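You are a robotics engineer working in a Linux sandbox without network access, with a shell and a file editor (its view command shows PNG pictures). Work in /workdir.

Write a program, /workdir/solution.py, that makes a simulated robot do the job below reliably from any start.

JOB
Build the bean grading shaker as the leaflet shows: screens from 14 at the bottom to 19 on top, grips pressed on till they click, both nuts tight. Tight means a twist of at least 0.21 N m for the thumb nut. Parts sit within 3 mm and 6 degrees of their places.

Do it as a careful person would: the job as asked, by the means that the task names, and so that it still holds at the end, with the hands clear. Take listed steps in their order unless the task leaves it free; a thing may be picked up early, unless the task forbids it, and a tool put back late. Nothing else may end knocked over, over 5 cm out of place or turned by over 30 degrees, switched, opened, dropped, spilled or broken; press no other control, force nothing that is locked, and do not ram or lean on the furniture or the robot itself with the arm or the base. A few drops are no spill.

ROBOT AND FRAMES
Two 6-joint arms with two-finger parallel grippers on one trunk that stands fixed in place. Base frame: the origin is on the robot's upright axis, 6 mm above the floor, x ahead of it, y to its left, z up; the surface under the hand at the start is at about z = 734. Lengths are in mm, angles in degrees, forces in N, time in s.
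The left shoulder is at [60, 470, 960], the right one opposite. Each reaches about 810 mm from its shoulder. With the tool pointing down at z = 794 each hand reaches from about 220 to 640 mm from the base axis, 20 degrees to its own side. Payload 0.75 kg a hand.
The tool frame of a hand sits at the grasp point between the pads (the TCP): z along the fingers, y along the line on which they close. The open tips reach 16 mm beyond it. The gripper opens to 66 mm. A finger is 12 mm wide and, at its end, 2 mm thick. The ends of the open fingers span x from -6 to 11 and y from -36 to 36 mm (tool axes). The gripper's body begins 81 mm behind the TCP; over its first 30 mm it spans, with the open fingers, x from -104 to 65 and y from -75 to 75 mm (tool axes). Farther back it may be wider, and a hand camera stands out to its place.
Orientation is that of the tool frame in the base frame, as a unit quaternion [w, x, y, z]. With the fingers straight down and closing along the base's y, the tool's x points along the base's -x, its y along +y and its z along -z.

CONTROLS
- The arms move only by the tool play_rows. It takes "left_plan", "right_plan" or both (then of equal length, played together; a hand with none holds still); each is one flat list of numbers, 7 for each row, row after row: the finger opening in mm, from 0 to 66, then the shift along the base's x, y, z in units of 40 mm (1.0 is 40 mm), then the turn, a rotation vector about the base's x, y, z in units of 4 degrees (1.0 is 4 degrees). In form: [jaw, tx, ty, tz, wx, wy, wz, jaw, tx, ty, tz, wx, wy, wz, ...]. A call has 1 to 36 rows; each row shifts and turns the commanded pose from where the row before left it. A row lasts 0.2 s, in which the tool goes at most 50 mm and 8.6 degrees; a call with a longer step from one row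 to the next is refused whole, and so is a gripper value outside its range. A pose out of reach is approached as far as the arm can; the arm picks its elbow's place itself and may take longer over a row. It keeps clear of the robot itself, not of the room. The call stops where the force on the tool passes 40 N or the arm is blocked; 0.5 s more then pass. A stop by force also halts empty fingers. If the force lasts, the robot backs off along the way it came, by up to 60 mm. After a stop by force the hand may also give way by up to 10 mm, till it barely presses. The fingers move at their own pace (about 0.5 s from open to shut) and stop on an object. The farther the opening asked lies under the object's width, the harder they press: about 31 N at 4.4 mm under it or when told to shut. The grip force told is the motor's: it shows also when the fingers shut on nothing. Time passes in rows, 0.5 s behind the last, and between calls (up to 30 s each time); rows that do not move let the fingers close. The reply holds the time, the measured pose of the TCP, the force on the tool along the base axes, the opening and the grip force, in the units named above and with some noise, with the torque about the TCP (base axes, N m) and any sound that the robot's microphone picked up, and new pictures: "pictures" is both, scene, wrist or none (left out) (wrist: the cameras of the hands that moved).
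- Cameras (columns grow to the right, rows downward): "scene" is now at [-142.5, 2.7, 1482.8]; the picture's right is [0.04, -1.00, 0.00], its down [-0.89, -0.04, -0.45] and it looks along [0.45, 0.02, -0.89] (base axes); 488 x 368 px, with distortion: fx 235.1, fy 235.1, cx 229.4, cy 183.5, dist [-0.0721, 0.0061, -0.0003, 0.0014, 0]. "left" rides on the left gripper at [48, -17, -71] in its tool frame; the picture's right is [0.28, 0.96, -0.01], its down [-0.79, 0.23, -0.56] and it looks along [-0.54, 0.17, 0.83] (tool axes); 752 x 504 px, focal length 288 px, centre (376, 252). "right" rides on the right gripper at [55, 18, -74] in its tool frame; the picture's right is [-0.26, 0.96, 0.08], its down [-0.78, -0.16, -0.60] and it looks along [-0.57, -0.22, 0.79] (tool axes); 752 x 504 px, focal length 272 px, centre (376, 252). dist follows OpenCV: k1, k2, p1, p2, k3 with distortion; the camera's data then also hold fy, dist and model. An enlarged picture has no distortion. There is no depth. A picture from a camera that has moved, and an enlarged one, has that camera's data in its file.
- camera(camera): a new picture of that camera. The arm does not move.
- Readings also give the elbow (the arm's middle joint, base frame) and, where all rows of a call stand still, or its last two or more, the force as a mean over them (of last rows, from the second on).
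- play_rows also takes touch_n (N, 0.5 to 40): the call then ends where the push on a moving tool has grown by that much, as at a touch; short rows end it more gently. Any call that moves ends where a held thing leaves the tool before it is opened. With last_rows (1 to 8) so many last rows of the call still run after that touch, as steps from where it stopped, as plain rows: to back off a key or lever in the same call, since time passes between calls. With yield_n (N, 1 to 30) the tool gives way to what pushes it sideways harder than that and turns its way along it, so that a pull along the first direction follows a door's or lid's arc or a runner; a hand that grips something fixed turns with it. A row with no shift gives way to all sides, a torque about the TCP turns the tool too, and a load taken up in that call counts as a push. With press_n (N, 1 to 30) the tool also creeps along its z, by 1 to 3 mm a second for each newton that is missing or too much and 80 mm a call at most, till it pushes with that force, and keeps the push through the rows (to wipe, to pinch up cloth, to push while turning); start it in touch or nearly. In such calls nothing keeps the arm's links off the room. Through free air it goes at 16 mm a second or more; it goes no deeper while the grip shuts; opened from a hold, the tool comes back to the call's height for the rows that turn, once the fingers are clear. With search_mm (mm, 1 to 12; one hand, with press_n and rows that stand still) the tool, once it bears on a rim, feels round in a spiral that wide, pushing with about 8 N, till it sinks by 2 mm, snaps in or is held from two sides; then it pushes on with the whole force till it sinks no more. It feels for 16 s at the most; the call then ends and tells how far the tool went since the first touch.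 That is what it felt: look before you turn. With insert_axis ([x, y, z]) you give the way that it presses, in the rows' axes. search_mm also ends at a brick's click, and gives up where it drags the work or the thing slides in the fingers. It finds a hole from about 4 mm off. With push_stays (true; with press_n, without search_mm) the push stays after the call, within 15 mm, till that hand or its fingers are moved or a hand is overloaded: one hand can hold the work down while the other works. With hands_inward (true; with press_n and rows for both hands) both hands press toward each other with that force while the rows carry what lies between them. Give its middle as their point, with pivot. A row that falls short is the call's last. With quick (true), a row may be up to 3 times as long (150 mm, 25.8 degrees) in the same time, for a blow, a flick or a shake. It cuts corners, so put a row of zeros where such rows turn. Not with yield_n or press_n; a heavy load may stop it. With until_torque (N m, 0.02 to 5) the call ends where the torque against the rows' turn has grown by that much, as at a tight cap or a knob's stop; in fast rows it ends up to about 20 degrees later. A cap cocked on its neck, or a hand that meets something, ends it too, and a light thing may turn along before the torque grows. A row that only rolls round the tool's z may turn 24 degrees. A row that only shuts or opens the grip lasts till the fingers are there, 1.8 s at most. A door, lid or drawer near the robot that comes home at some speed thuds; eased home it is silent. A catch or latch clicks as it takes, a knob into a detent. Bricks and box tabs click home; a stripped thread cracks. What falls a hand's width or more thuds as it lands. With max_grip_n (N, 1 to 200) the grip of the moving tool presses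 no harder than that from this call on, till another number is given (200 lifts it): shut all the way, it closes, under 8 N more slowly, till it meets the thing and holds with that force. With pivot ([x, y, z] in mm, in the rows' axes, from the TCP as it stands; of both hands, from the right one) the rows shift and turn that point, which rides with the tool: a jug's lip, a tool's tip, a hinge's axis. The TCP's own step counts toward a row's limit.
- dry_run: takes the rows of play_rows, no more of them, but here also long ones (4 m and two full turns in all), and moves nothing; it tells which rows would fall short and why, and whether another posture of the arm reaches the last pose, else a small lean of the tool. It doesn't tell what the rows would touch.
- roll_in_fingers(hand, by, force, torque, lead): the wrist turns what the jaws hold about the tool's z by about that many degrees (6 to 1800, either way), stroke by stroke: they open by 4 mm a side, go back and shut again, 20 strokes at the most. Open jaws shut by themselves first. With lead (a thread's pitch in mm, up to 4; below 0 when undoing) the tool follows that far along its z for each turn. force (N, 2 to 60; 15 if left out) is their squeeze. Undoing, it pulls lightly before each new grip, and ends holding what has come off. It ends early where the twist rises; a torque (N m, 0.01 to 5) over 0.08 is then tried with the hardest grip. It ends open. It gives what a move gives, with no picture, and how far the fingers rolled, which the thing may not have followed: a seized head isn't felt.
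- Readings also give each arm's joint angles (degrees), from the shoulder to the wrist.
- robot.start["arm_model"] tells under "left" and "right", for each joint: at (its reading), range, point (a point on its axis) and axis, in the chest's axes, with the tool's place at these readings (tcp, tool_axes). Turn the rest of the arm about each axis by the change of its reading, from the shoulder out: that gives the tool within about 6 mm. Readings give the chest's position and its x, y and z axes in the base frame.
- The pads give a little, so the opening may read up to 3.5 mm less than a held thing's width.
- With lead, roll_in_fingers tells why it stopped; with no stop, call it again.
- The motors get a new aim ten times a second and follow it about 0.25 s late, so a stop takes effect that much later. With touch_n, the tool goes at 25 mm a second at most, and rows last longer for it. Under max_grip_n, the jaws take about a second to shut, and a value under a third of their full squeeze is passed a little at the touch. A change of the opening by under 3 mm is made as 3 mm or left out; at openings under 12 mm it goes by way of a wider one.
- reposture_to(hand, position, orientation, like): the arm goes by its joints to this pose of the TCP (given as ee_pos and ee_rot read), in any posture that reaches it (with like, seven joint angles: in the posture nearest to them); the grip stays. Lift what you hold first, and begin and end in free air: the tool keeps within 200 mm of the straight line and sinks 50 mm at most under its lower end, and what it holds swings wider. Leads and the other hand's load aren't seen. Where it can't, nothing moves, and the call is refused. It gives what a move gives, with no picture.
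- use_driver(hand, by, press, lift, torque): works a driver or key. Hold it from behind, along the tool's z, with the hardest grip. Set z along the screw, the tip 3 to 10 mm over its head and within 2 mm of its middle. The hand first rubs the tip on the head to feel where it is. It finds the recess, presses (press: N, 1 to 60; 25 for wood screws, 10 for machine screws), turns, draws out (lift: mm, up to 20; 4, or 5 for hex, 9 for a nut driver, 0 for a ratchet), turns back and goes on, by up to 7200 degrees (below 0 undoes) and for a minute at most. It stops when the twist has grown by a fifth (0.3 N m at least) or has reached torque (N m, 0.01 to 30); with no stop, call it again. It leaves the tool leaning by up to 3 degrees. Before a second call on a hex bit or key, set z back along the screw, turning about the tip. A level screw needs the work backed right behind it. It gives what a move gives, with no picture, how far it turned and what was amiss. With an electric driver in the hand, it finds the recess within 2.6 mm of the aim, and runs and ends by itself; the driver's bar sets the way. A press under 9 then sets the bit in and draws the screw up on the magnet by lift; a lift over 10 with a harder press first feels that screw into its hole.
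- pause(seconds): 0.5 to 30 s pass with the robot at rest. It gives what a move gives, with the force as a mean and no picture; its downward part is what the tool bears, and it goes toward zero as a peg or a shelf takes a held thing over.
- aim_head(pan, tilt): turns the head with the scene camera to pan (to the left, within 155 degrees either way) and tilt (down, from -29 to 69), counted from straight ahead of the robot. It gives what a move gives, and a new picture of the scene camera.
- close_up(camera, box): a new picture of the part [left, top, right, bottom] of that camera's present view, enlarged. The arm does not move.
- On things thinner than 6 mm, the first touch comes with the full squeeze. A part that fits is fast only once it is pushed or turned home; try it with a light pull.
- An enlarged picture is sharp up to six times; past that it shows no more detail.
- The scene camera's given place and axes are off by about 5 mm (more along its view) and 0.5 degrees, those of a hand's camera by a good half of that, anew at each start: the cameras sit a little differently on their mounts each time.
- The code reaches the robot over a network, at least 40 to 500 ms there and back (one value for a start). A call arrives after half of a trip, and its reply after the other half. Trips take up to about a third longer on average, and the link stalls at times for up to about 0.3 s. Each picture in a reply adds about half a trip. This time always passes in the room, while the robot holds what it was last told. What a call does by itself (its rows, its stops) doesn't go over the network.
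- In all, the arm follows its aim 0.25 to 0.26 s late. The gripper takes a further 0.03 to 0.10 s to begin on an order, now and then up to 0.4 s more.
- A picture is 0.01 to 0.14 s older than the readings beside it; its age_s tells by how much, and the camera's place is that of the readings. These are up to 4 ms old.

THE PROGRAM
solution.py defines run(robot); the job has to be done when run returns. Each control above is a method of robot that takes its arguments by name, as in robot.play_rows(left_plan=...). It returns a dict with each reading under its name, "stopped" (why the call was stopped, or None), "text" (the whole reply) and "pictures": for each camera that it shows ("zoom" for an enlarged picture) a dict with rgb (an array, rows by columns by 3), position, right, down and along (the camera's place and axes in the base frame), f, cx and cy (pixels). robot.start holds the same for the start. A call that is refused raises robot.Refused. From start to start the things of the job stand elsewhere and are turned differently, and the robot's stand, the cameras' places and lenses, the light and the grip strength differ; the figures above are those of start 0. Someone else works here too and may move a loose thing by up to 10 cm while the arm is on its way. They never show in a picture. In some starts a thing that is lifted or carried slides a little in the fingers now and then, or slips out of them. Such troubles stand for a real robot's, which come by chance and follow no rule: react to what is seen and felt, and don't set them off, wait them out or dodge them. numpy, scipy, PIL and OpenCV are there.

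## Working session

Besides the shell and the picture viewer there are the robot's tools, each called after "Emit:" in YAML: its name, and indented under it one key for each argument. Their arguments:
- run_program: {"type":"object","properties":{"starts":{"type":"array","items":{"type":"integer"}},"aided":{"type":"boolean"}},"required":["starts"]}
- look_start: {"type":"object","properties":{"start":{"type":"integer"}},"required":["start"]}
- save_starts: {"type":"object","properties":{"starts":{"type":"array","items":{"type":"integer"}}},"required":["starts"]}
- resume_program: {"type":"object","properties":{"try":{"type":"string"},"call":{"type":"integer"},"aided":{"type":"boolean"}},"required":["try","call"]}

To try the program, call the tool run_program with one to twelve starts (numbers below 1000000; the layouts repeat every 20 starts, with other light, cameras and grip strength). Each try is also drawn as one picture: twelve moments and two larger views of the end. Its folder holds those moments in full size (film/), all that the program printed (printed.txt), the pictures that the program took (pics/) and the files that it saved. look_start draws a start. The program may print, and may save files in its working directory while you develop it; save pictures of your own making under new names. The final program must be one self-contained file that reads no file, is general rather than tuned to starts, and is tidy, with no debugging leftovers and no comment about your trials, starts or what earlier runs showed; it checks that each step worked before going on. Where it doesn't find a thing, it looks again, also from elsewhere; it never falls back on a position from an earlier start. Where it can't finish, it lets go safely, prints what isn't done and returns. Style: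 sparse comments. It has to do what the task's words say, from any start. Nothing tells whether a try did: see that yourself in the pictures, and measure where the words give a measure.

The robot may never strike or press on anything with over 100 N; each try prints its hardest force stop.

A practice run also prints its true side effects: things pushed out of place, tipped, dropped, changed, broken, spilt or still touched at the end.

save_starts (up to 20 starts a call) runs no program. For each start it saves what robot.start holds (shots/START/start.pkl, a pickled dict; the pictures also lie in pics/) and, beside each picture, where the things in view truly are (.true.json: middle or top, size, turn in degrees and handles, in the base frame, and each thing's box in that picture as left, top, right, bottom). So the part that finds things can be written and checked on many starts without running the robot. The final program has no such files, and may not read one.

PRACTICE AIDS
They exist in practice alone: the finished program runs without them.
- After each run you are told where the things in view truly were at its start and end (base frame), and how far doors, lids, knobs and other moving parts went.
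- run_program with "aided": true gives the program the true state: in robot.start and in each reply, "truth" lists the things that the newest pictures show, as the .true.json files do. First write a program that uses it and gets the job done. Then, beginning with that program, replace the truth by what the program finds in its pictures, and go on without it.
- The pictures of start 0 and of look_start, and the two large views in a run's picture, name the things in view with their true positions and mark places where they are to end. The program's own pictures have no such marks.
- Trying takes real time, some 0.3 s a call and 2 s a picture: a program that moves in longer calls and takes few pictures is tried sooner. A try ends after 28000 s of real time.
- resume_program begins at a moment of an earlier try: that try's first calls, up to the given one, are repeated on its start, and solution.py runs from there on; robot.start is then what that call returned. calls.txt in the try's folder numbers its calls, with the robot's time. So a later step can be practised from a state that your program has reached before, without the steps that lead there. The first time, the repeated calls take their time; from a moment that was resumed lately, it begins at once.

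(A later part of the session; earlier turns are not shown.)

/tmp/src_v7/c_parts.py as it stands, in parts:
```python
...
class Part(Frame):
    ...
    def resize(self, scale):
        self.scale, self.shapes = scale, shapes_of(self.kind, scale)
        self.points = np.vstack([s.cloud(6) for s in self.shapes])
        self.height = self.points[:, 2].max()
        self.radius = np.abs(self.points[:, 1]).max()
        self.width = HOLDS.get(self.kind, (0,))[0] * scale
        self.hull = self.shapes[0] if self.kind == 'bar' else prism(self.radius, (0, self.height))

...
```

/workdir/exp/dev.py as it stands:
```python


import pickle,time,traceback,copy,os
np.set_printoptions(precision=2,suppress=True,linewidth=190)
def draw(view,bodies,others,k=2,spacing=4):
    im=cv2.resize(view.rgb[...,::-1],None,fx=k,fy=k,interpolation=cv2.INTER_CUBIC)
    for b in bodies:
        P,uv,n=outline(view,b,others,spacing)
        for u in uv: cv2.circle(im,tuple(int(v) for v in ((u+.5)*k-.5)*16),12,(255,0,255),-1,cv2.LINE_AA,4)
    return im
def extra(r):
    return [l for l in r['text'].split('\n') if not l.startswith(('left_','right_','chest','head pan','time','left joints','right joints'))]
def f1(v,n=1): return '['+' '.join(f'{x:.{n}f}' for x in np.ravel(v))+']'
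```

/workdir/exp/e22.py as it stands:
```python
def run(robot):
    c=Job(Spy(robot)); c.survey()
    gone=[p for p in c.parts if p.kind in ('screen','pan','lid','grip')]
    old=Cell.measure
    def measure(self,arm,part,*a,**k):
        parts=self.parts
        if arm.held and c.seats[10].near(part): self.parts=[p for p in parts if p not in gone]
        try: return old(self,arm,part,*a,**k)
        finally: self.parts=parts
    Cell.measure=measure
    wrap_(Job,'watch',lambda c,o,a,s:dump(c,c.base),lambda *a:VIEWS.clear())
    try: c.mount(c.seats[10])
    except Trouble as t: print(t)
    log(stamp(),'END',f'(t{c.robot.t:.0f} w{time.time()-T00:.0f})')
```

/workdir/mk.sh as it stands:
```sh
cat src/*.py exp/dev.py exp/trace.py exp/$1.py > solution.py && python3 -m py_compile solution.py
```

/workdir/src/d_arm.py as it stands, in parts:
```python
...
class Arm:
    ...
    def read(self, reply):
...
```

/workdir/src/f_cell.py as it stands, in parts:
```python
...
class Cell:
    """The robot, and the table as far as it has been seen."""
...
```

```bash
cd /workdir && python3 -c "
import cv2,numpy as np
ims=[cv2.imread(f'runs/035_start{s}/o{n:04d}.jpg') for s,n in((60,60),(44,57),(43,68))]
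w=max(i.shape[1] for i in ims); im=np.vstack([np.pad(i,((0,0),(0,w-i.shape[1]),(0,0))) for i in ims]); cv2.imwrite('/tmp/m.jpg',cv2.resize(im,None,fx=.85,fy=.85,interpolation=cv2.INTER_AREA))"
```

```text
(no output)
```

View /tmp/m.jpg

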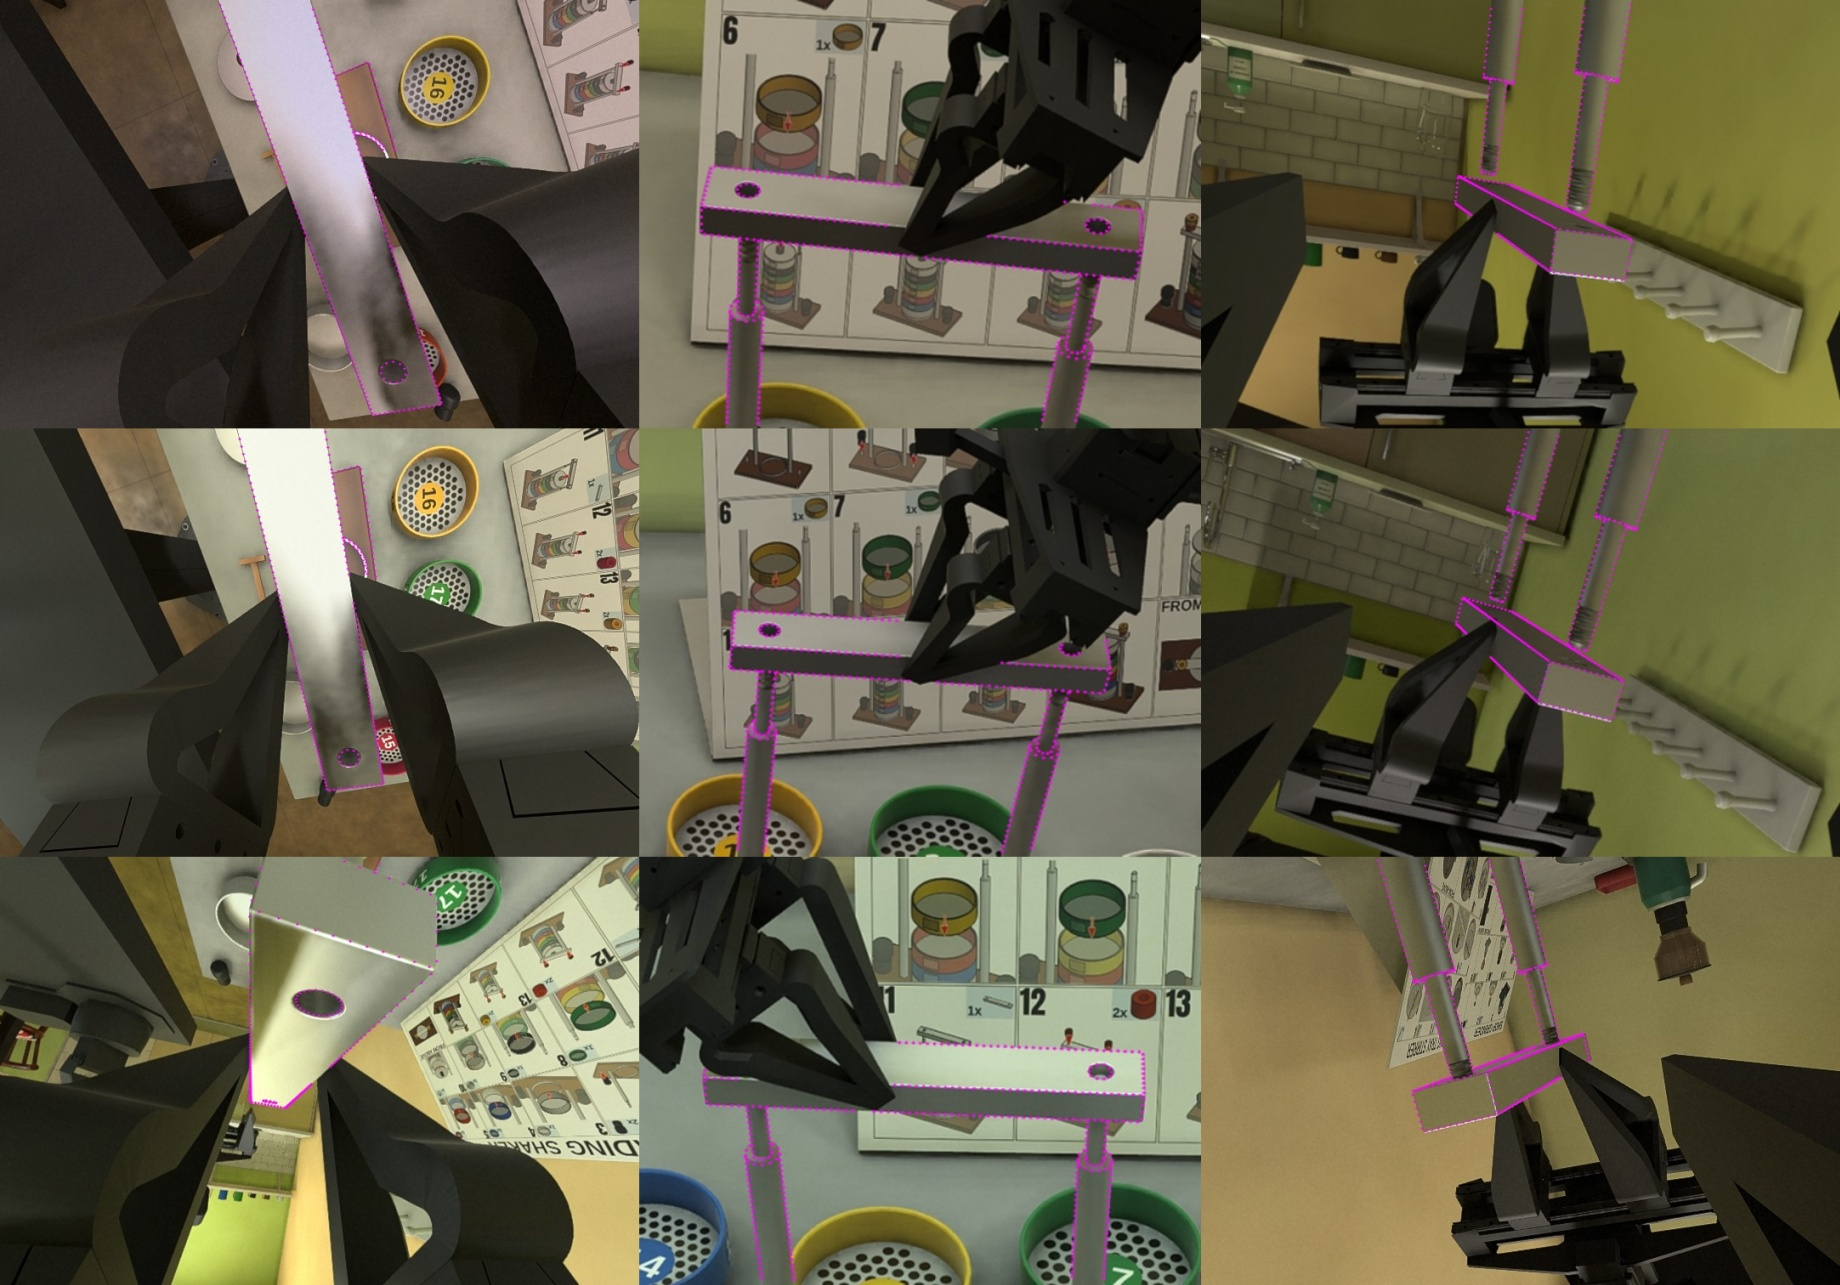

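```bash
cd /workdir && python3 - <<'E'
s=open('exp/e22.py').read()
s=s.replace("    old=Cell.measure\n","""    old=Cell.measure
    global holds
    h0=holds
    holds=lambda p:sorted([(k+3*(abs(G[0,3])<30)+3*(-G[2,2]>.76),G) for k,G in h0(p)],key=lambda i:i[0])
""")
open('exp/e23.py','w').write(s)
E
sh mk.sh e23
```

```text
(no output)
```

Emit:
run_program:
  starts: [60,44,71,32,39,46]
  aided: true

```text
start 60: the program ran to its end; ended at 155 s after 84 calls; force stops 0; side effects: none; picture: runs/036_start60/film.png
truly, at the start (base frame, mm): catch pan middle [294.0, -318.0, 752.0], turned -164.0 degrees; blue grading screen middle [619.0, 103.0, 752.0], turned -118.0 degrees; red grading screen middle [392.0, -402.0, 752.0], turned -101.0 degrees; yellow grading screen middle [597.0, -71.0, 752.0], turned -127.0 degrees; green grading screen middle [574.0, -216.0, 752.0], turned -89.0 degrees; black grading screen middle [487.0, 224.0, 752.0], turned -119.0 degrees; white grading screen middle [543.0, -340.0, 752.0], turned -98.0 degrees; shaker lid middle [402.0, 89.0, 750.0], turned -110.0 degrees; clamp bar middle [362.0, -72.0, 749.0], turned -104.0 degrees; rubber buffer middle [490.0, 97.0, 742.0], turned -22.0 degrees; rubber buffer middle [604.0, -433.0, 742.0], turned 111.0 degrees; thumb nut middle [609.0, 256.0, 742.0], turned -86.0 degrees; shaker grip middle [392.0, 248.0, 749.0], turned -11.0 degrees; thumb nut middle [556.0, -497.0, 742.0], turned -180.0 degrees; shaker grip middle [409.0, -496.0, 749.0], turned -127.0 degrees; wooden ribs middle [359.0, -69.0, 738.0], turned -97.0 degrees
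truly, at the end (base frame, mm): catch pan middle [294.0, -318.0, 752.0], turned -164.0 degrees; blue grading screen middle [619.0, 103.0, 752.0], turned -118.0 degrees; red grading screen middle [392.0, -402.0, 752.0], turned -101.0 degrees; yellow grading screen middle [597.0, -71.0, 752.0], turned -127.0 degrees; green grading screen middle [574.0, -216.0, 752.0], turned -89.0 degrees; black grading screen middle [487.0, 224.0, 752.0], turned -119.0 degrees; white grading screen middle [543.0, -340.0, 752.0], turned -98.0 degrees; shaker lid middle [402.0, 89.0, 750.0], turned -110.0 degrees; clamp bar middle [454.0, -108.0, 987.0], turned -100.0 degrees; rubber buffer middle [490.0, 97.0, 742.0], turned -22.0 degrees; rubber buffer middle [604.0, -433.0, 742.0], turned 111.0 degrees; thumb nut middle [609.0, 256.0, 742.0], turned -86.0 degrees; shaker grip middle [392.0, 248.0, 749.0], turned -11.0 degrees; thumb nut middle [556.0, -497.0, 742.0], turned -180.0 degrees; shaker grip middle [409.0, -496.0, 749.0], turned -127.0 degrees; sweeper brush middle [412.0, 391.0, 755.0], turned -133.0 degrees

start 44: the program ran to its end; ended at 392 s after 219 calls; force stops 1, the hardest at 40 N; side effects: none; picture: runs/036_start44/film.png
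truly, at the start (base frame, mm): catch pan middle [320.0, -316.0, 766.0], turned -71.0 degrees; blue grading screen middle [622.0, 79.0, 766.0], turned 150.0 degrees; red grading screen middle [459.0, -437.0, 766.0], turned -82.0 degrees; yellow grading screen middle [588.0, -76.0, 766.0], turned -100.0 degrees; green grading screen middle [579.0, -204.0, 766.0], turned -112.0 degrees; black grading screen middle [460.0, 226.0, 766.0], turned 81.0 degrees; white grading screen middle [521.0, -336.0, 766.0], turned -97.0 degrees; shaker lid middle [393.0, 76.0, 764.0], turned -87.0 degrees; clamp bar middle [344.0, -118.0, 763.0], turned 100.0 degrees; rubber buffer middle [563.0, 196.0, 756.0], turned -166.0 degrees; thumb nut middle [624.0, 196.0, 756.0], turned -92.0 degrees; shaker grip middle [339.0, 172.0, 763.0], turned 36.0 degrees; thumb nut middle [628.0, -412.0, 756.0], turned 46.0 degrees; shaker grip middle [323.0, -516.0, 763.0], turned -119.0 degrees; shaker base middle [439.0, -131.0, 891.0], turned -95.0 degrees; wooden ribs middle [328.0, -124.0, 752.0], turned -96.0 degrees
truly, at the end (base frame, mm): catch pan middle [320.0, -316.0, 766.0], turned -71.0 degrees; blue grading screen middle [622.0, 79.0, 766.0], turned 150.0 degrees; red grading screen middle [459.0, -437.0, 766.0], turned -82.0 degrees; yellow grading screen middle [588.0, -76.0, 766.0], turned -100.0 degrees; green grading screen middle [579.0, -204.0, 766.0], turned -112.0 degrees; black grading screen middle [460.0, 226.0, 766.0], turned 81.0 degrees; white grading screen middle [521.0, -336.0, 766.0], turned -97.0 degrees; shaker lid middle [406.0, 87.0, 764.0], turned -76.0 degrees; clamp bar middle [374.0, -46.0, 755.0], turned 81.0 degrees; rubber buffer middle [563.0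, 196.0, 756.0], turned -166.0 degrees; rubber buffer middle [554.0, -422.0, 756.0], turned 110.0 degrees; thumb nut middle [624.0, 196.0, 756.0], turned -92.0 degrees; shaker grip middle [339.0, 172.0, 763.0], turned 36.0 degrees; thumb nut middle [628.0, -412.0, 756.0], turned 46.0 degrees; shaker grip middle [323.0, -516.0, 763.0], turned -119.0 degrees; stirring paddle middle [339.0, 489.0, 772.0], turned -68.0 degrees
the clamp bar could not be mounted: the clamp bar is not between the fingers

start 71: the program ran to its end; ended at 142 s after 84 calls; force stops 0; side effects: none; picture: runs/036_start71/film.png
truly, at the start (base frame, mm): catch pan middle [346.0, 75.0, 753.0], turned -79.0 degrees; blue grading screen middle [585.0, 102.0, 753.0], turned -92.0 degrees; red grading screen middle [449.0, -451.0, 753.0], turned -75.0 degrees; yellow grading screen middle [589.0, -51.0, 753.0], turned -82.0 degrees; green grading screen middle [597.0, -200.0, 753.0], turned -64.0 degrees; black grading screen middle [413.0, 231.0, 753.0], turned -123.0 degrees; white grading screen middle [506.0, -334.0, 753.0], turned -112.0 degrees; shaker lid middle [356.0, -331.0, 751.0], turned -54.0 degrees; clamp bar middle [326.0, -149.0, 749.0], turned -122.0 degrees; rubber buffer middle [721.0, 226.0, 744.0], turned 14.0 degrees; thumb nut middle [580.0, 281.0, 744.0], turned -67.0 degrees; shaker grip middle [316.0, 236.0, 751.0], turned 20.0 degrees; thumb nut middle [598.0, -339.0, 744.0], turned 126.0 degrees; shaker grip middle [294.0, -395.0, 751.0], turned 20.0 degrees; shaker base middle [430.0, -138.0, 872.0], turned -97.0 degrees; wooden ribs middle [311.0, -135.0, 740.0], turned -82.0 degrees
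truly, at the end (base frame, mm): catch pan middle [346.0, 75.0, 753.0], turned -79.0 degrees; blue grading screen middle [585.0, 102.0, 753.0], turned -92.0 degrees; red grading screen middle [449.0, -451.0, 753.0], turned -75.0 degrees; yellow grading screen middle [589.0, -51.0, 753.0], turned -82.0 degrees; green grading screen middle [597.0, -200.0, 753.0], turned -64.0 degrees; black grading screen middle [413.0, 231.0, 753.0], turned -123.0 degrees; white grading screen middle [506.0, -334.0, 753.0], turned -112.0 degrees; shaker lid middle [356.0, -331.0, 751.0], turned -54.0 degrees; clamp bar middle [431.0, -138.0, 974.0], turned -97.0 degrees; rubber buffer middle [721.0, 226.0, 744.0], turned 14.0 degrees; rubber buffer middle [592.0, -497.0, 744.0], turned -153.0 degrees; thumb nut middle [580.0, 281.0, 744.0], turned -67.0 degrees; shaker grip middle [316.0, 236.0, 751.0], turned 20.0 degrees; thumb nut middle [598.0, -339.0, 744.0], turned 126.0 degrees; shaker grip middle [294.0, -395.0, 751.0], turned 20.0 degrees; stirring paddle middle [322.0, 498.0, 761.0], turned -86.0 degrees

start 32: the program ran to its end; ended at 173 s after 85 calls; force stops 0; side effects: none; picture: runs/036_start32/film.png
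truly, at the start (base frame, mm): catch pan middle [369.0, 100.0, 758.0], turned -73.0 degrees; blue grading screen middle [599.0, 156.0, 758.0], turned -78.0 degrees; red grading screen middle [580.0, -354.0, 758.0], turned -91.0 degrees; yellow grading screen middle [490.0, 118.0, 758.0], turned -68.0 degrees; green grading screen middle [649.0, -108.0, 758.0], turned -63.0 degrees; black grading screen middle [428.0, 242.0, 758.0], turned -50.0 degrees; white grading screen middle [651.0, -240.0, 758.0], turned -108.0 degrees; shaker lid middle [463.0, -298.0, 756.0], turned -84.0 degrees; clamp bar middle [386.0, -45.0, 755.0], turned 93.0 degrees; rubber buffer middle [591.0, -26.0, 748.0], turned -86.0 degrees; rubber buffer middle [537.0, -218.0, 748.0], turned 107.0 degrees; thumb nut middle [521.0, 345.0, 748.0], turned -8.0 degrees; shaker grip middle [308.0, 265.0, 755.0], turned 18.0 degrees; thumb nut middle [702.0, -403.0, 748.0], turned 4.0 degrees; shaker grip middle [507.0, -426.0, 755.0], turned -77.0 degrees; stirring paddle middle [294.0, 333.0, 768.0], turned -94.0 degrees
truly, at the end (base frame, mm): catch pan middle [369.0, 100.0, 758.0], turned -73.0 degrees; blue grading screen middle [599.0, 156.0, 758.0], turned -78.0 degrees; red grading screen middle [580.0, -354.0, 758.0], turned -91.0 degrees; yellow grading screen middle [490.0, 118.0, 758.0], turned -68.0 degrees; green grading screen middle [649.0, -108.0, 758.0], turned -63.0 degrees; black grading screen middle [428.0, 242.0, 758.0], turned -50.0 degrees; white grading screen middle [651.0, -240.0, 758.0], turned -108.0 degrees; shaker lid middle [463.0, -298.0, 756.0], turned -84.0 degrees; clamp bar middle [500.0, -66.0, 982.0], turned 104.0 degrees; rubber buffer middle [591.0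, -26.0, 748.0], turned -86.0 degrees; rubber buffer middle [537.0, -218.0, 748.0], turned 107.0 degrees; thumb nut middle [521.0, 345.0, 748.0], turned -8.0 degrees; shaker grip middle [308.0, 265.0, 755.0], turned 18.0 degrees; thumb nut middle [702.0, -403.0, 748.0], turned 4.0 degrees; shaker grip middle [507.0, -426.0, 755.0], turned -77.0 degrees; stirring paddle middle [361.0, 444.0, 768.0], turned -77.0 degrees

start 39: the program ran to its end; ended at 159 s after 96 calls; force stops 0; side effects: none; picture: runs/036_start39/film.png
truly, at the start (base frame, mm): catch pan middle [312.0, -286.0, 755.0], turned 91.0 degrees; blue grading screen middle [513.0, 146.0, 755.0], turned -97.0 degrees; red grading screen middle [511.0, -365.0, 755.0], turned -87.0 degrees; yellow grading screen middle [618.0, 41.0, 755.0], turned -100.0 degrees; green grading screen middle [596.0, -144.0, 755.0], turned -106.0 degrees; black grading screen middle [584.0, 276.0, 755.0], turned -101.0 degrees; white grading screen middle [551.0, -261.0, 755.0], turned -104.0 degrees; shaker lid middle [408.0, 238.0, 753.0], turned 2.0 degrees; clamp bar middle [370.0, 13.0, 753.0], turned 83.0 degrees; rubber buffer middle [565.0, -77.0, 746.0], turned -154.0 degrees; rubber buffer middle [370.0, -417.0, 746.0], turned -61.0 degrees; thumb nut middle [617.0, 146.0, 746.0], turned 46.0 degrees; shaker grip middle [464.0, 358.0, 753.0], turned -111.0 degrees; thumb nut middle [641.0, -286.0, 746.0], turned 116.0 degrees; shaker grip middle [422.0, -355.0, 753.0], turned 15.0 degrees; wooden ribs middle [352.0, -2.0, 743.0], turned -96.0 degrees
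truly, at the end (base frame, mm): catch pan middle [312.0, -286.0, 755.0], turned 91.0 degrees; blue grading screen middle [513.0, 146.0, 755.0], turned -97.0 degrees; red grading screen middle [511.0, -365.0, 755.0], turned -87.0 degrees; yellow grading screen middle [618.0, 41.0, 755.0], turned -100.0 degrees; green grading screen middle [596.0, -144.0, 755.0], turned -106.0 degrees; black grading screen middle [584.0, 276.0, 755.0], turned -101.0 degrees; white grading screen middle [551.0, -261.0, 755.0], turned -104.0 degrees; shaker lid middle [408.0, 238.0, 753.0], turned 2.0 degrees; clamp bar middle [468.0, -47.0, 976.0], turned 84.0 degrees; rubber buffer middle [565.0, -77.0, 746.0], turned -154.0 degrees; rubber buffer middle [370.0, -417.0, 746.0], turned -61.0 degrees; thumb nut middle [617.0, 146.0, 746.0], turned 46.0 degrees; shaker grip middle [464.0, 358.0, 753.0], turned -111.0 degrees; thumb nut middle [641.0, -286.0, 746.0], turned 116.0 degrees; shaker grip middle [422.0, -355.0, 753.0], turned 15.0 degrees; sweeper brush middle [388.0, 499.0, 758.0], turned -99.0 degrees

start 46: the program ran to its end; ended at 176 s after 80 calls; force stops 0; side effects: none; picture: runs/036_start46/film.png
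truly, at the start (base frame, mm): catch pan middle [354.0, 181.0, 754.0], turned -87.0 degrees; blue grading screen middle [520.0, 198.0, 754.0], turned -97.0 degrees; red grading screen middle [480.0, -324.0, 754.0], turned -91.0 degrees; yellow grading screen middle [686.0, 172.0, 754.0], turned 14.0 degrees; green grading screen middle [624.0, -55.0, 754.0], turned -10.0 degrees; black grading screen middle [486.0, 314.0, 754.0], turned -90.0 degrees; white grading screen middle [597.0, -232.0, 754.0], turned -63.0 degrees; shaker lid middle [380.0, -193.0, 752.0], turned -70.0 degrees; clamp bar middle [347.0, 1.0, 751.0], turned -90.0 degrees; rubber buffer middle [370.0, 304.0, 744.0], turned -146.0 degrees; rubber buffer middle [391.0, -355.0, 744.0], turned -35.0 degrees; thumb nut middle [496.0, 426.0, 744.0], turned 31.0 degrees; shaker grip middle [376.0, 364.0, 751.0], turned -109.0 degrees; thumb nut middle [462.0, -233.0, 744.0], turned -90.0 degrees; shaker grip middle [344.0, -313.0, 761.0], turned -70.0 degrees; stirring paddle middle [407.0, 457.0, 761.0], turned -45.0 degrees
truly, at the end (base frame, mm): catch pan middle [354.0, 181.0, 754.0], turned -87.0 degrees; blue grading screen middle [520.0, 198.0, 754.0], turned -97.0 degrees; red grading screen middle [480.0, -324.0, 754.0], turned -91.0 degrees; yellow grading screen middle [686.0, 172.0, 754.0], turned 14.0 degrees; green grading screen middle [624.0, -55.0, 754.0], turned -10.0 degrees; black grading screen middle [486.0, 314.0, 754.0], turned -90.0 degrees; white grading screen middle [597.0, -232.0, 754.0], turned -63.0 degrees; shaker lid middle [380.0, -193.0, 752.0], turned -70.0 degrees; clamp bar middle [456.0, 0.0, 986.0], turned -89.0 degrees; rubber buffer middle [370.0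, 304.0, 744.0], turned -146.0 degrees; rubber buffer middle [391.0, -355.0, 744.0], turned -35.0 degrees; thumb nut middle [496.0, 426.0, 744.0], turned 31.0 degrees; shaker grip middle [376.0, 364.0, 751.0], turned -109.0 degrees; thumb nut middle [462.0, -233.0, 744.0], turned -90.0 degrees; shaker grip middle [344.0, -313.0, 761.0], turned -70.0 degrees; stirring paddle middle [344.0, 521.0, 761.0], turned -85.0 degrees
```

```bash
cd /workdir; for s in 60 44 71 32 39 46; do echo == $s; grep -E "PICK|SEAT|TROUBLE|NOTE|END" runs/036_start$s/log.txt | sed -E 's/ part \[.*base/ b/' | cut -c1-150;  done
```

```text
== 60
#37 PICK [363 -66] r 44
#52 see 0.95 tool [1.4 -0.6 -0.8][0.1 0 0.3] b [1.2 -0.9] SEAT [1.1 1.8 70.1] [-0.2 0.3] 
#59 see 0.95 tool [0.7 1.3 -1.1][0.1 0.2 -0.1] b [-0.2 -0.1] SEAT [0.8 0.4 48.1] [-0.2 0.1] 
#64 see 0.93 tool [0 -1.0 0.3][0 0 0.1] b [0.2 -0.2] SEAT [-0.4 -0.8 37.9] [0.1 -0.1] 
#73 see 0.91 tool [-0.3 0.7 0.2][0.1 -0.1 0.1] b [-0.3 0.3] SEAT [1.1 0.6 0.6] [0.4 -0.3] 
#84 SITS True SEAT [1.6 0.1 0] [0 0] [0.97] [454 -108 987] yaw -100.0 tilt 0
#84 END (t154 w194)
== 44
#35 PICK [350 -117] r 24
#48 NOTE play_rows ['stopped in row 6 (right hand): the held thing left the tool; the commanded pose is now the measured one'] [0.0, [302.5, -63.1, 92
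#48 TROUBLE stopped in row 6 (right hand): the held thing left the tool; the comma <play<follow<travel<insert<bring
#58 PICK [327 -37] r 16
#71 TROUBLE the clamp bar is not between the fingers <grasp<pick<bring<mount<run
#80 PICK [340 -39] r 16
#96 TROUBLE the clamp bar is not between the fingers <grasp<pick<bring<mount<run
#105 PICK [342 -39] r -8
#120 TROUBLE the clamp bar is not between the fingers <grasp<pick<bring<mount<run
#129 PICK [345 -40] r 16
#142 TROUBLE the clamp bar is not between the fingers <grasp<pick<bring<mount<run
#151 PICK [356 -44] r 48
#164 NOTE play_rows ['stopped in row 1 (right hand): the force on the tool passed its limit at 40 N (the readings are from after the stop); the comman
#164 TROUBLE stopped in row 1 (right hand): the force on the tool passed its limit  <play<grip<grasp<pick<bring
#174 PICK [363 -45] r 52
#188 TROUBLE the clamp bar is not between the fingers <grasp<pick<bring<mount<run
#197 PICK [377 -45] r -8
#210 TROUBLE the clamp bar is not between the fingers <grasp<pick<bring<mount<run
#219 TROUBLE the clamp bar could not be mounted: the clamp bar is not between the f <mount<run<<module><_run_code<_run_module_as_main
#219 END (t392 w414)
== 71
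#35 PICK [321 -156] r 8
#49 see 0.97 tool [1.1 -0.8 -0.3][0.1 0.1 -0.2] b [1.2 0.4] SEAT [0.1 -1.7 70.6] [-1.8 0.4] 
#57 see 0.96 tool [0.3 0.1 -0.2][0 0 0.1] b [-0.2 -0.1] SEAT [0.6 0.9 46.4] [0.4 -0.2] 
#64 see 0.97 tool [0.1 0 -0.1][0 0.1 0.1] b [0.2 0] SEAT [-0.3 0 33.1] [0 -0.1] 
#73 see 0.97 tool [0 0.1 0][0 -0.1 -0.1] b [-0.2 0] SEAT [0.3 -0.7 0.6] [-0.9 0.1] 
#84 SITS True SEAT [0.8 -0.5 0] [0 0] [0.98] [431 -138 974] yaw -97.0 tilt 0
#84 END (t142 w174)
== 32
#37 PICK [375 -40] l 48
#53 see 0.99 tool [1.0 -0.5 -0.4][-0.1 0.2 -0.4] b [1.1 -0.5] SEAT [-1.4 -0.5 70.2] [-0.4 0.3] 
#59 see 0.99 tool [0.1 -0.3 0][-0.1 0 -0.1] b [0.2 -0.1] SEAT [0.1 -0.7 46.6] [0.1 -0.5] 
#65 see 0.98 tool [0.4 -0.1 -0.4][0 -0.1 0.1] b [0.1 0.1] SEAT [-0.4 -1.0 33.0] [0.3 0.1] 
#74 see 0.98 tool [-0.7 -0.4 0.4][0.2 0.1 0.1] b [-0.7 -0.1] SEAT [0.4 -0.3 1.8] [0.2 1.1] 
#85 SITS True SEAT [1.5 0.2 0] [0 0] [0.97] [500 -66 982] yaw 104.0 tilt 0
#85 END (t170 w200)
== 39
#35 PICK [367 4] r 44
#50 see 0.98 tool [0.6 0.4 -0.4][0.3 0.1 0.2] b [0.6 -1.7] SEAT [-1.8 3.1 71.1] [0.6 -0.8] 
#57 see 0.98 tool [-0.5 0.1 -1.7][-0.1 0.1 0.1] b [-0.1 0] SEAT [-0.3 0.3 43.9] [0.2 0.1] 
#63 see 0.97 tool [0.6 -0.2 1.6][0.2 0 -0.1] b [0 0] SEAT [0.5 0 38.2] [-0.3 -0.1] 
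#68 see 0.96 tool [0.2 0.5 0][0 0 -0.1] b [0 0.1] SEAT [0.4 0.8 48.5] [0.4 0] 
#76 see 0.98 tool [-0.2 -0.5 0][-0.1 -0.1 0] b [0 -0.1] SEAT [-0.6 -0.5 33.0] [-0.2 0] 
#85 see 0.96 tool [0.3 0.3 0.1][0.1 0 0] b [0 0.1] SEAT [-0.6 -0.1 1.9] [-0.5 -0.3] 
#96 SITS True SEAT [0.2 -0.3 0] [0 0] [0.99] [468 -47 976] yaw 84.0 tilt 0
#96 END (t157 w186)
== 46
#35 PICK [347 -1] r 44
#49 see 0.98 tool [1.3 0.9 0.2][0.2 0.1 0.3] b [0.9 -0.4] SEAT [-2.1 2.3 72.4] [0 -0.2] 
#55 see 0.94 tool [-0.5 -0.3 -0.9][-0.1 0.1 -0.2] b [-0.1 0] SEAT [-1.2 -0.4 49.0] [0.7 0.7] 
#61 see 0.97 tool [0.1 0 0][0 0 0.1] b [-0.1 -0.1] SEAT [-0.5 -0.8 30.9] [0.2 0.2] 
#69 see 0.98 tool [-0.1 0.1 0.7][-0.1 0 -0.1] b [-0.2 0] SEAT [0.4 0.4 0.7] [-0.7 -0.3] 
#80 SITS True SEAT [0.4 0.4 0] [0 0] [1.0] [456 0 986] yaw -89.0 tilt 0
#80 END (t172 w200)
```

```bash
cd /workdir && sed -n '/PICK/,$p' runs/036_start44/log.txt | cut -c1-150 | head -75; ls runs/036_start44/*.jpg | xargs -n1 basename | tr '\n' ' '
```

```text
#35 PICK [350 -117] r 24
#37 see 0.98 tool [0.3 1.2 -2.3][-0.4 0 -0.2] part [1.2 -2.5 -3.1][-0.6 -1.8 -0.1] base [0.1 -0.4] 
#39 see 0.97 tool [-0.5 0.5 0.3][0.1 -0.1 0.2] part [-0.1 0.8 1.0][0.6 -1.6 0.1] base [0.2 -0.3] 
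#41  push 0 miss [0.4 0.4 1.9][0 -0.2 0.1] F [2 4 4] t6 0.06 w 45.0
#42  push 0 miss [1.0 2.0 2.9][0.5 -0.3 0.3] F [2 4 3] t6 0.05 w 45.0
#43  push 0 miss [0.2 -0.2 -1.0][0 0 0.2] F [-7 -11 2] t6 -0.01 w 45.0
#44  settle 1 [0 -0.4 -0.1][0 -0.1 -0.4] q [59 51 67 -13 83 150] b 0.2
#45  shut 25.3 29.1
#47 see 0.89 tool [0.4 -0.4 1.1][0.2 0.1 -0.1] part [-1.5 2.7 1.4][0.3 1.1 -0.4] base [0.6 -0.2] 
#48 NOTE play_rows ['stopped in row 6 (right hand): the held thing left the tool; the commanded pose is now the measured one'] [0.0, [302.5, -63.1, 92
#48 TROUBLE stopped in row 6 (right hand): the held thing left the tool; the comma <play<follow<travel<insert<bring
#49  shut 0.0 21.1
#58   base [-0.5 0.7 0] 0.95
#58 SITS False [] [319 -39 766] yaw 76.0 tilt 89
#58 REVIEW gone ['clamp bar'] new [('clamp bar', '[327 -37 744]', 12)] base [-0.5 0.7 0]
#58 PICK [327 -37] r 16
#60 see 0.82 tool [-1.9 1.2 -0.8][0.4 0 0.3] part [-1.3 0.7 -4.9][-3.3 0.4 -1.6] base [0.3 0.2] 
#62 see 0.77 tool [0.5 0 0.2][0 0.1 -0.1] part [6.4 1.1 -14.5][4.8 12.9 -0.5] base [-0.1 -0.1] 
#64 see 0.75 tool [1.3 0.1 -0.4][0 -0.1 0.2] part [4.2 -0.4 1.2][1.8 -13.4 1.3] base [1.1 0.5] 
#66  push 0 miss [-0.3 0.5 1.6][0 -0.2 0.2] F [2 2 4] t6 0.01 w 44.8
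#67  push 0 miss [0.1 0.1 0.8][0.1 0 0] F [-2 -2 5] t6 -0.04 w 44.8
#68  push 0 miss [-0.2 0 1.1][0 0.1 -0.3] F [-1 -3 5] t6 -0.02 w 44.8
#69  settle 1 [-0.4 0.4 1.8][0 0.1 -0.2] q [56 31 107 -7 24 -7] b 0.2
#70  shut 13.3 28.4
#71 TROUBLE the clamp bar is not between the fingers <grasp<pick<bring<mount<run
#80   base [-1.4 -0.6 0] 0.95
#80 SITS False [] [332 -41 766] yaw 77.0 tilt 89
#80 REVIEW gone ['clamp bar'] new [('clamp bar', '[340 -39 746]', 13)] base [-1.4 -0.6 0]
#80 PICK [340 -39] r 16
#83 see 0.79 tool [-0.4 0.3 -0.8][0.1 -0.2 0.2] part [-0.7 -2.2 -7.0][-5.1 0.1 -2.6] base [0.4 0.3] 
#85 see 0.72 tool [0.1 0 -0.1][0.1 0 0] part [0.5 1.9 1.8][0.8 -2.4 0.6] base [0 0] 
#87 see 0.76 tool [-0.1 0.3 -0.2][-0.1 -0.1 -0.1] part [1.7 4.7 2.9][3.4 -0.8 1.7] base [-0.3 -0.2] 
#89 see 0.80 tool [0.8 -0.6 0.2][0 0.1 0.2] part [-1.7 -4.4 2.1][1.0 3.2 0.3] base [1.1 -0.2] 
#91  push 0 miss [1.1 -0.7 1.1][-0.1 0.1 0.2] F [2 1 5] t6 -0.03 w 45.2
#92  push 0 miss [-0.1 0.7 1.8][0.1 0 0] F [2 3 5] t6 -0.05 w 45.2
#93  push 0 miss [0.1 -0.2 1.6][0.3 -0.2 -0.3] F [2 3 5] t6 -0.07 w 45.2
#94  settle 1 [-0.4 -0.3 1.5][0.2 0 -0.3] q [56 31 107 -11 25 -6] b 0.2
#95  shut 13.3 28.7
#96 TROUBLE the clamp bar is not between the fingers <grasp<pick<bring<mount<run
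#105   base [-1.3 0.1 0] 0.95
#105 SITS False [] [334 -41 766] yaw 79.0 tilt 89
#105 REVIEW gone ['clamp bar'] new [('clamp bar', '[342 -39 746]', 14)] base [-1.3 0.1 0]
#105 PICK [342 -39] r -8
#107 see 0.73 tool [0.2 1.7 0.9][0.1 0.1 0.1] part [1.0 5.6 -6.0][-0.7 -2.9 -1.1] base [0.5 -0.2] 
#109 see 0.84 tool [0.1 0.1 -0.1][0 0 0] part [-5.6 -4.6 14.0][-2.4 2.2 -0.8] base [-0.2 0.1] 
#111 see 0.73 tool [0 -0.4 -0.6][-0.1 0 -0.1] part [-2.3 -6.3 2.1][-9.7 2.2 -4.4] base [0.2 -0.1] 
#113 see 0.83 tool [-0.1 0.1 -0.2][0 0 0] part [2.4 4.8 -2.9][5.3 -2.4 2.6] base [-0.1 0] 
#115  push 0 miss [-0.3 0.6 1.1][0.1 0 0.3] F [3 6 4] t6 0.02 w 45.2
#116  push 0 miss [-0.2 0.4 1.5][0 -0.1 -0.1] F [-2 -6 4] t6 0.07 w 45.2
#117  push 0 miss [-0.1 0.5 1.1][0 -0.1 -0.1] F [2 6 4] t6 0.04 w 45.2
#118  settle 1 [-0.6 -0.9 0.1][0 0.1 0.1] q [64 64 41 -15 90 -5] b 0.2
#119  shut 13.3 28.9
#120 TROUBLE the clamp bar is not between the fingers <grasp<pick<bring<mount<run
#129   base [-0.4 0.2 0] 0.95
#129 SITS False [] [337 -42 766] yaw 79.0 tilt 89
#129 REVIEW gone ['clamp bar'] new [('clamp bar', '[345 -40 746]', 14)] base [-0.4 0.2 0]
#129 PICK [345 -40] r 16
#131 see 0.82 tool [-0.1 -0.1 -0.6][0.2 -0.1 0.2] part [2.7 6.7 -8.8][3.5 -4.6 0.1] base [0.4 0.3] 
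#133 see 0.84 tool [0.1 0.9 -0.8][-0.1 -0.1 -0.1] part [6.8 -1.6 -5.6][-6.6 1.9 -2.2] base [-0.7 0] 
#135  push 0 miss [0.2 -1.1 -0.3][-0.5 0.1 -0.2] F [1 1 5] t6 -0.01 w 45.2
#136  push 0 miss [0.4 -0.1 0][-0.2 0.1 -0.3] F [1 1 5] t6 -0.00 w 45.2
#137  push 0 miss [0.6 -0.4 0][-0.2 0.1 -0.3] F [1 2 4] t6 -0.01 w 45.2
#140  settle 3 [0.4 -0.2 2.8][-0.2 -0.1 0] q [57 33 103 -21 30 -0] b 0.5
#141  shut 13.3 28.5
#142 TROUBLE the clamp bar is not between the fingers <grasp<pick<bring<mount<run
#151   base [0.3 -0.3 0] 0.95
#151 SITS False [] [353 -46 761] yaw 86.0 tilt 90
#151 REVIEW gone ['clamp bar'] new [('clamp bar', '[356 -44 745]', 9)] base [0.3 -0.3 0]
#151 PICK [356 -44] r 48
#153 see 0.85 tool [-1.3 0.3 0.5][-0.1 -0.2 0] part [2.1 4.1 -9.3][1.5 4.4 0.5] base [-0.7 0.3] 
#155 see 0.81 tool [-0.7 -0.1 -0.3][-0.1 -0.1 -0.2] part [6.3 -0.5 -4.7][-1.0 -1.9 -0.3] base [-1.1 0.1] 
#157  push 0 miss [-0.1 0 1.1][0 0 0.3] F [-8 -6 7] t6 0.02 w 41.2
#158  push 0 miss [0.2 0.6 0.3][0.1 0.1 0.4] F [-7 -5 7] t6 0.05 w 41.2
#159  push 0 miss [0.4 1.1 2.5][0.3 -0.5 0.2] F [1 2 3] t6 -0.03 w 41.2
#162  settle 3 [1.4 1.4 6.8][0.8 -0.6 0.2] q [38 35 116 115 35 -149] b 0.7
o0047.jpg o0060.jpg o0062.jpg o0064.jpg o0083.jpg o0085.jpg o0087.jpg o0089.jpg o0107.jpg o0109.jpg o0111.jpg o0113.jpg o0131.jpg o0133.jpg o0153.jpg o0155.jpg o0178.jpg o0199.jpg o0201.jpg r0058.jpg r0080.jpg r0105.jpg r0129.jpg r0151.jpg r0174.jpg r0197.jpg r0219.jpg survey.jpg 
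```

```bash
cd /workdir && for f in runs/*/log.txt; do if grep -q "TROUBLE.*held thing left" $f; then echo "== $f"; awk '/ STEP /{s=$4" "$5} /TROUBLE.*held thing left/{print s, $1, substr($0,index($0,"<"),50); w=1} w&&/SITS|REVIEW/{print "    ",substr($0,1,150); if(/REVIEW/||/SITS True/)w=0}' $f | head -12; fi; done; ls runs/*/log.txt | wc -l; cat runs/*/log.txt | grep -c PICK; cat src/e_find.py
```

```text
== runs/022_start22/log.txt
thumb nut #695 <play<follow<screw<bring<mount
     #699 SITS True SEAT [-0.4 2.1 -4.3] [-0.7 0.3] [0.93] [391 100 1018] yaw -117.0 tilt 0
thumb nut #717 <play<follow<leave<pick<bring
     #721 SITS False SEAT [0.1 -0.5 7.9] [-0.1 -0.8] [0.17] [388 113 1018] yaw -117.0 tilt 0
     #727 REVIEW gone ['thumb nut'] new [('thumb nut', '[663 199 751]', 90)] base [-1.5 13.5 0]
== runs/022_start34/log.txt
thumb nut #752 <play<follow<screw<bring<mount
     #756 SITS False SEAT [-0.6 2.0 -13.2] [-0.3 -0.5] [0.57] [428 166 1015] yaw 32.0 tilt 0
     #762 REVIEW gone ['thumb nut'] new [] base [-13.9 9.0 0]
== runs/023_start22/log.txt
thumb nut #854 <play<follow<screw<bring<mount
     #981 REVIEW gone [] new [] base [5.3 -3.0 0]
== runs/025_start24/log.txt
thumb nut #995 <play<follow<stroke<screw<mount
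     #1173 REVIEW gone [] new [] base [-8.7 5.5 0]
thumb nut #1476 <play<follow<stroke<screw<mount
     #1490 REVIEW gone [] new [] base [27.6 -23.5 0]
thumb nut #1498 <play<follow<stroke<screw<mount
     #1511 REVIEW gone [] new [] base [1.7 1.3 0]
thumb nut #1519 <play<follow<stroke<screw<mount
     #1533 REVIEW gone [] new [] base [39.9 -32.1 0]
thumb nut #1540 <play<follow<stroke<screw<mount
thumb nut #1553 <play<follow<stroke<screw<mount
thumb nut #1567 <play<follow<stroke<screw<mount
thumb nut #1594 <play<follow<stroke<screw<mount
== runs/025_start31/log.txt
thumb nut #812 <play<follow<stroke<screw<mount
thumb nut #832 <play<follow<stroke<screw<mount
thumb nut #854 <play<follow<stroke<screw<mount
     #870 REVIEW gone [] new [] base [-31.4 51.9 0]
thumb nut #877 <play<follow<stroke<screw<mount
thumb nut #931 <play<follow<stroke<screw<mount
     #948 REVIEW gone [] new [] base [52.3 15.9 0]
== runs/028_start33/log.txt
screen 16 #268 <play<follow<leave<pick<bring
     #278 SITS False [] [637 128 763] yaw 102.0 tilt 0
     #278 REVIEW gone ['screen 16'] new [('screen 16', '[632 124 738]', 0)] base [-0.2 -0.9 0]
== runs/030_start37/log.txt
screen 14 #216 <play<follow<travel<insert<bring
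     #226 SITS False [] [556 -11 747] yaw -80.0 tilt 0
     #226 REVIEW gone ['screen 14'] new [('screen 14', '[411 80 738]', 0)] base [1.2 1.2 0]
== runs/031_start32/log.txt
thumb nut #1123 <play<follow<stroke<screw<mount
== runs/031_start33/log.txt
lid (t632 #443 <play<follow<leave<pick<bring
     #453 SITS False [] [377 -309 761] yaw -84.0 tilt 0
     #453 REVIEW gone ['lid'] new [('lid', '[370 -313 738]', 0)] base [-0.8 -1.1 0]
== runs/036_start44/log.txt
clamp bar #48 <play<follow<travel<insert<bring
     #58 SITS False [] [319 -39 766] yaw 76.0 tilt 89
     #58 REVIEW gone ['clamp bar'] new [('clamp bar', '[327 -37 744]', 12)] base [-0.5 0.7 0]
50
479


# ---------------------------------------------------------------- finding the parts

def stitch(views, f=950.):
    """One picture from several enlargements by the same camera."""
    low = np.min([-v.centre / v.f for v in views], 0) * f
    size = (np.max([(v.size - v.centre) / v.f for v in views], 0) * f - low).astype(int)
    total = np.zeros((size[1], size[0], 4), np.float32)
    for v in views:
        ramps = [np.minimum(np.arange(n) + .1, n - .9 - np.arange(n)).clip(0, 40) for n in v.size[::-1]]
        weight = np.outer(*ramps)[..., None] ** 2
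        M = np.c_[np.eye(2) * f / v.f, -v.centre * f / v.f - low]
        total += cv2.warpAffine(np.dstack([v.rgb * weight, weight]).astype(np.float32), M, tuple(size.tolist()),
                                borderMode=cv2.BORDER_REPLICATE)
    rgb = (total[..., :3] / total[..., 3:] + .5).astype(np.uint8)
    return View({'rgb': rgb, 'f': f, 'cx': .5 - low[0], 'cy': .5 - low[1]}, views[0].parent)


HUES = {'red': (-30, 23, .36), 'yellow': (27, 70, .38), 'green': (90, 175, .21), 'blue': (190, 255, .27),
        'wood': (-5, 42, .14)}


def coloured(rgb, grey, colour):
    """Which pixels have the named colour, judged against the grey of the table."""
    hsv = cv2.cvtColor((rgb / grey).astype(np.float32).reshape(1, -1, 3), cv2.COLOR_RGB2HSV)
    hue, saturation, value = hsv.reshape(rgb.shape).T
    if colour == 'dark':
        return ((value < .66) & (saturation < .45)).T
    if colour == 'pale':
        return ((value > .45) & (saturation < .3)).T
    low, high, least = HUES[colour]
    return (((hue - low) % 360 < high - low) & (saturation > least)).T


def table_spots(step, far=780, left=540):
    return np.array(list(product(np.arange(200, far, step), np.arange(-600, left, step), [TABLE])))


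def table_grey(view):
    spots = table_spots(15)
    spots = spots[np.all(np.abs(spots[:, :2] - [470, -30]) < [200, 300], 1)]
    seen = unhidden(view, spots, [])
    return np.median(view.colours(view.project(spots[seen] if seen.any() else spots)), 0)


def likeness(view, grey, part, others):
    """How well the colours at the part's place agree with the part, from 0 to 1."""
    def sample(points):
        P = apply(part.T, points * part.scale)
        P = P[unhidden(view, P, [part, *others])]
        return view.colours(view.project(P)) if len(P) > 3 else None

    skin, mark = SKINS[part.kind]
    skin = sample(skin)
    if skin is None:
        return 0.0
    share = coloured(skin, grey, part.colour).mean()
    mark = None if mark is None or part.T[2, 2] < .7 else sample(mark)
    if mark is not None:
        share *= np.interp(np.median(mark.max(1)) / np.percentile(skin.max(1), 70), [.6, .85], [1, 0])
    floor = sample(rings(*[(r, 9.5) for r in range(22, 38, 2)])) if part.kind in ('screen', 'pan') else None
    if floor is not None:
        low, high = np.percentile(floor.mean(1), [12, 80])
        share *= (low < .7 * high) == (part.kind == 'screen')
    return share


def scan(view, grey, part, others, fallen):
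    """The resting poses whose outline and colour suit the picture best."""
    spots = table_spots(4 if part.radius > 20 else 2.5)
    skin = SKINS[part.kind][0][::5] if part.radius > 20 else rings((6, 14))[::4]
    uv = view.project(spots[:, None] + skin * part.scale).round().astype(int).clip(0, view.size - 1)
    hits = coloured(view.smooth, grey, part.colour)[uv[..., 1], uv[..., 0]]
    spots = spots[(hits.mean(1) > .45) & view.inside(view.project(spots))]
    for other in others:
        spots = spots[other.footing(spots) > .7 * part.radius]
    found, cells = [], (spots[:, :2] // 160) @ [100, 1]
    for cell in np.unique(cells):
        here = spots[cells == cell]
        middle = here.mean(0)
        for rest in part.rests(fallen):
            part.T = shifted(rest, middle)
            P, _, normal = outline(view, part, [], {'base': 20, 'bar': 12}.get(part.kind, 3 + part.radius / 8))
            if len(P) > 10:
                score = view.nearness(view.project(P + (here - middle)[:, None]), normal, 3).mean(1)
                found += [(score[i], shifted(rest, here[i])) for i in peaks(score, here, 3)]
    found.sort(key=lambda item: -item[0])
    ends = np.array([apply(T, [(0, 0, 0), (0, 0, part.height)]).ravel() for _, T in found])
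    return [found[i][1] for i in peaks(np.array([score for score, _ in found]), ends, 10)]


def peaks(score, places, count):
    score, out = score.copy(), []
    while len(out) < count and np.any(score > 0):
        out.append(np.argmax(score))
        score[norm(places - places[out[-1]], axis=1) < 14] = 0
    return out


def find(view, part, others, fallen=False, foreign=lambda part: False):
    """Puts the part where the picture shows it; returns how sure that is, from 0 to 1."""
    grey, best = table_grey(view), (0.0, part.T)
    for T in scan(view, grey, part, others, fallen):
        part.T = T
        if likeness(view, grey, part, others) < .25:
            continue
        fit([(view, part)], [part.sliding(4, 6)], others, (5, 2.5), 3)
        T = part.T
        if foreign(part):
            continue
        if part.radius > 20:
            fit([(view, part)], [Free(part, 8, 0)], others, (4, 2.5), 3)
        share, count = support([(view, part)], others)
        best = max(best, (share * min(1, count / 25) * min(1, likeness(view, grey, part, others) / .78), T),
                   key=lambda item: item[0])
    part.T = best[1]
    return best[0]


def clutter(view, parts, side_views=()):
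    """Points on all else that stands there, as tall as the pictures let it be, and the spots that aren't bare table."""
    def morph(mask, how, size):
        return cv2.morphologyEx(mask.astype(np.uint8), how, cv2.getStructuringElement(cv2.MORPH_ELLIPSE, (size, size)))

    def fill(mask, uv, value):
        cv2.fillConvexPoly(mask, cv2.convexHull(np.int32(uv)), value)

    spots = table_spots(9, 850, 800)
    grid = spots.reshape(len(np.unique(spots[:, 0])), -1, 1, 3) + np.arange(0, 290, 9)[:, None] * Z
    u, v = np.moveaxis(view.project(grid).round().astype(int).clip(0, view.size - 1), -1, 0)
    apart = np.min([part.footing(spots) for part in parts], 0).reshape(*grid.shape[:2], 1)
    plain = coloured(view.smooth, table_grey(view), 'pale')
    edges = view.edge_map.min(0) < 1
    labels = cv2.connectedComponents(morph(plain & ~edges, cv2.MORPH_ERODE, 7))[1]
    beside = np.bincount(labels[v, u][..., :1][np.abs(apart - 14) < 5], minlength=labels.max() + 1)
    top = np.argwhere((beside[labels] > 30) & (labels > 0))[:, ::-1]
    table, wider, known = np.zeros((3, *plain.shape), np.uint8)
    fill(table, top, 1)
    fill(wider, np.vstack([top, top * [0, 1], top * [.85, 0]]), 1)
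    for part in sorted(parts, key=lambda p: p.kind == 'bar'):
        ribs = part.kind == 'bar'
        for shape in part.shapes[:1] if ribs else part.shapes:
            fill(known, view.project(apply(part.T, shape.cloud(5) * ([1.3, 3.5, 1] if ribs else 1))), 1 + ribs)
    unknown = morph(known, cv2.MORPH_DILATE, 11) == 0
    busy = morph(morph(edges & unknown, cv2.MORPH_CLOSE, 27) & unknown, cv2.MORPH_OPEN, 15)
    filled = np.cumprod(busy[v, u], 2) * morph(wider, cv2.MORPH_ERODE, 15)[v, u][..., :1] * (apart > 30) > 0
    for side in side_views:
        tall = filled & (grid[..., 2] > TABLE + 45) & ~filled[..., -1:]
        tall[tall] = unhidden(side, grid[tall], parts)
        column, row = side.project(grid[tall]).round().astype(int).T
        filled[tall] = side.edge_map.min(0)[row, column] * norm(grid[tall] - side.p, axis=1) / side.f < 14
    filled = binary_opening(np.cumprod(filled, 2), np.ones((2, 2, 3)))
    uneven = (table == 0) | (busy > 0) | (known == 2) | (unknown & ~plain)
    return grid[filled & ~binary_erosion(filled, border_value=1)], grid[:, :, 0][uneven[v, u][..., 0]]
```

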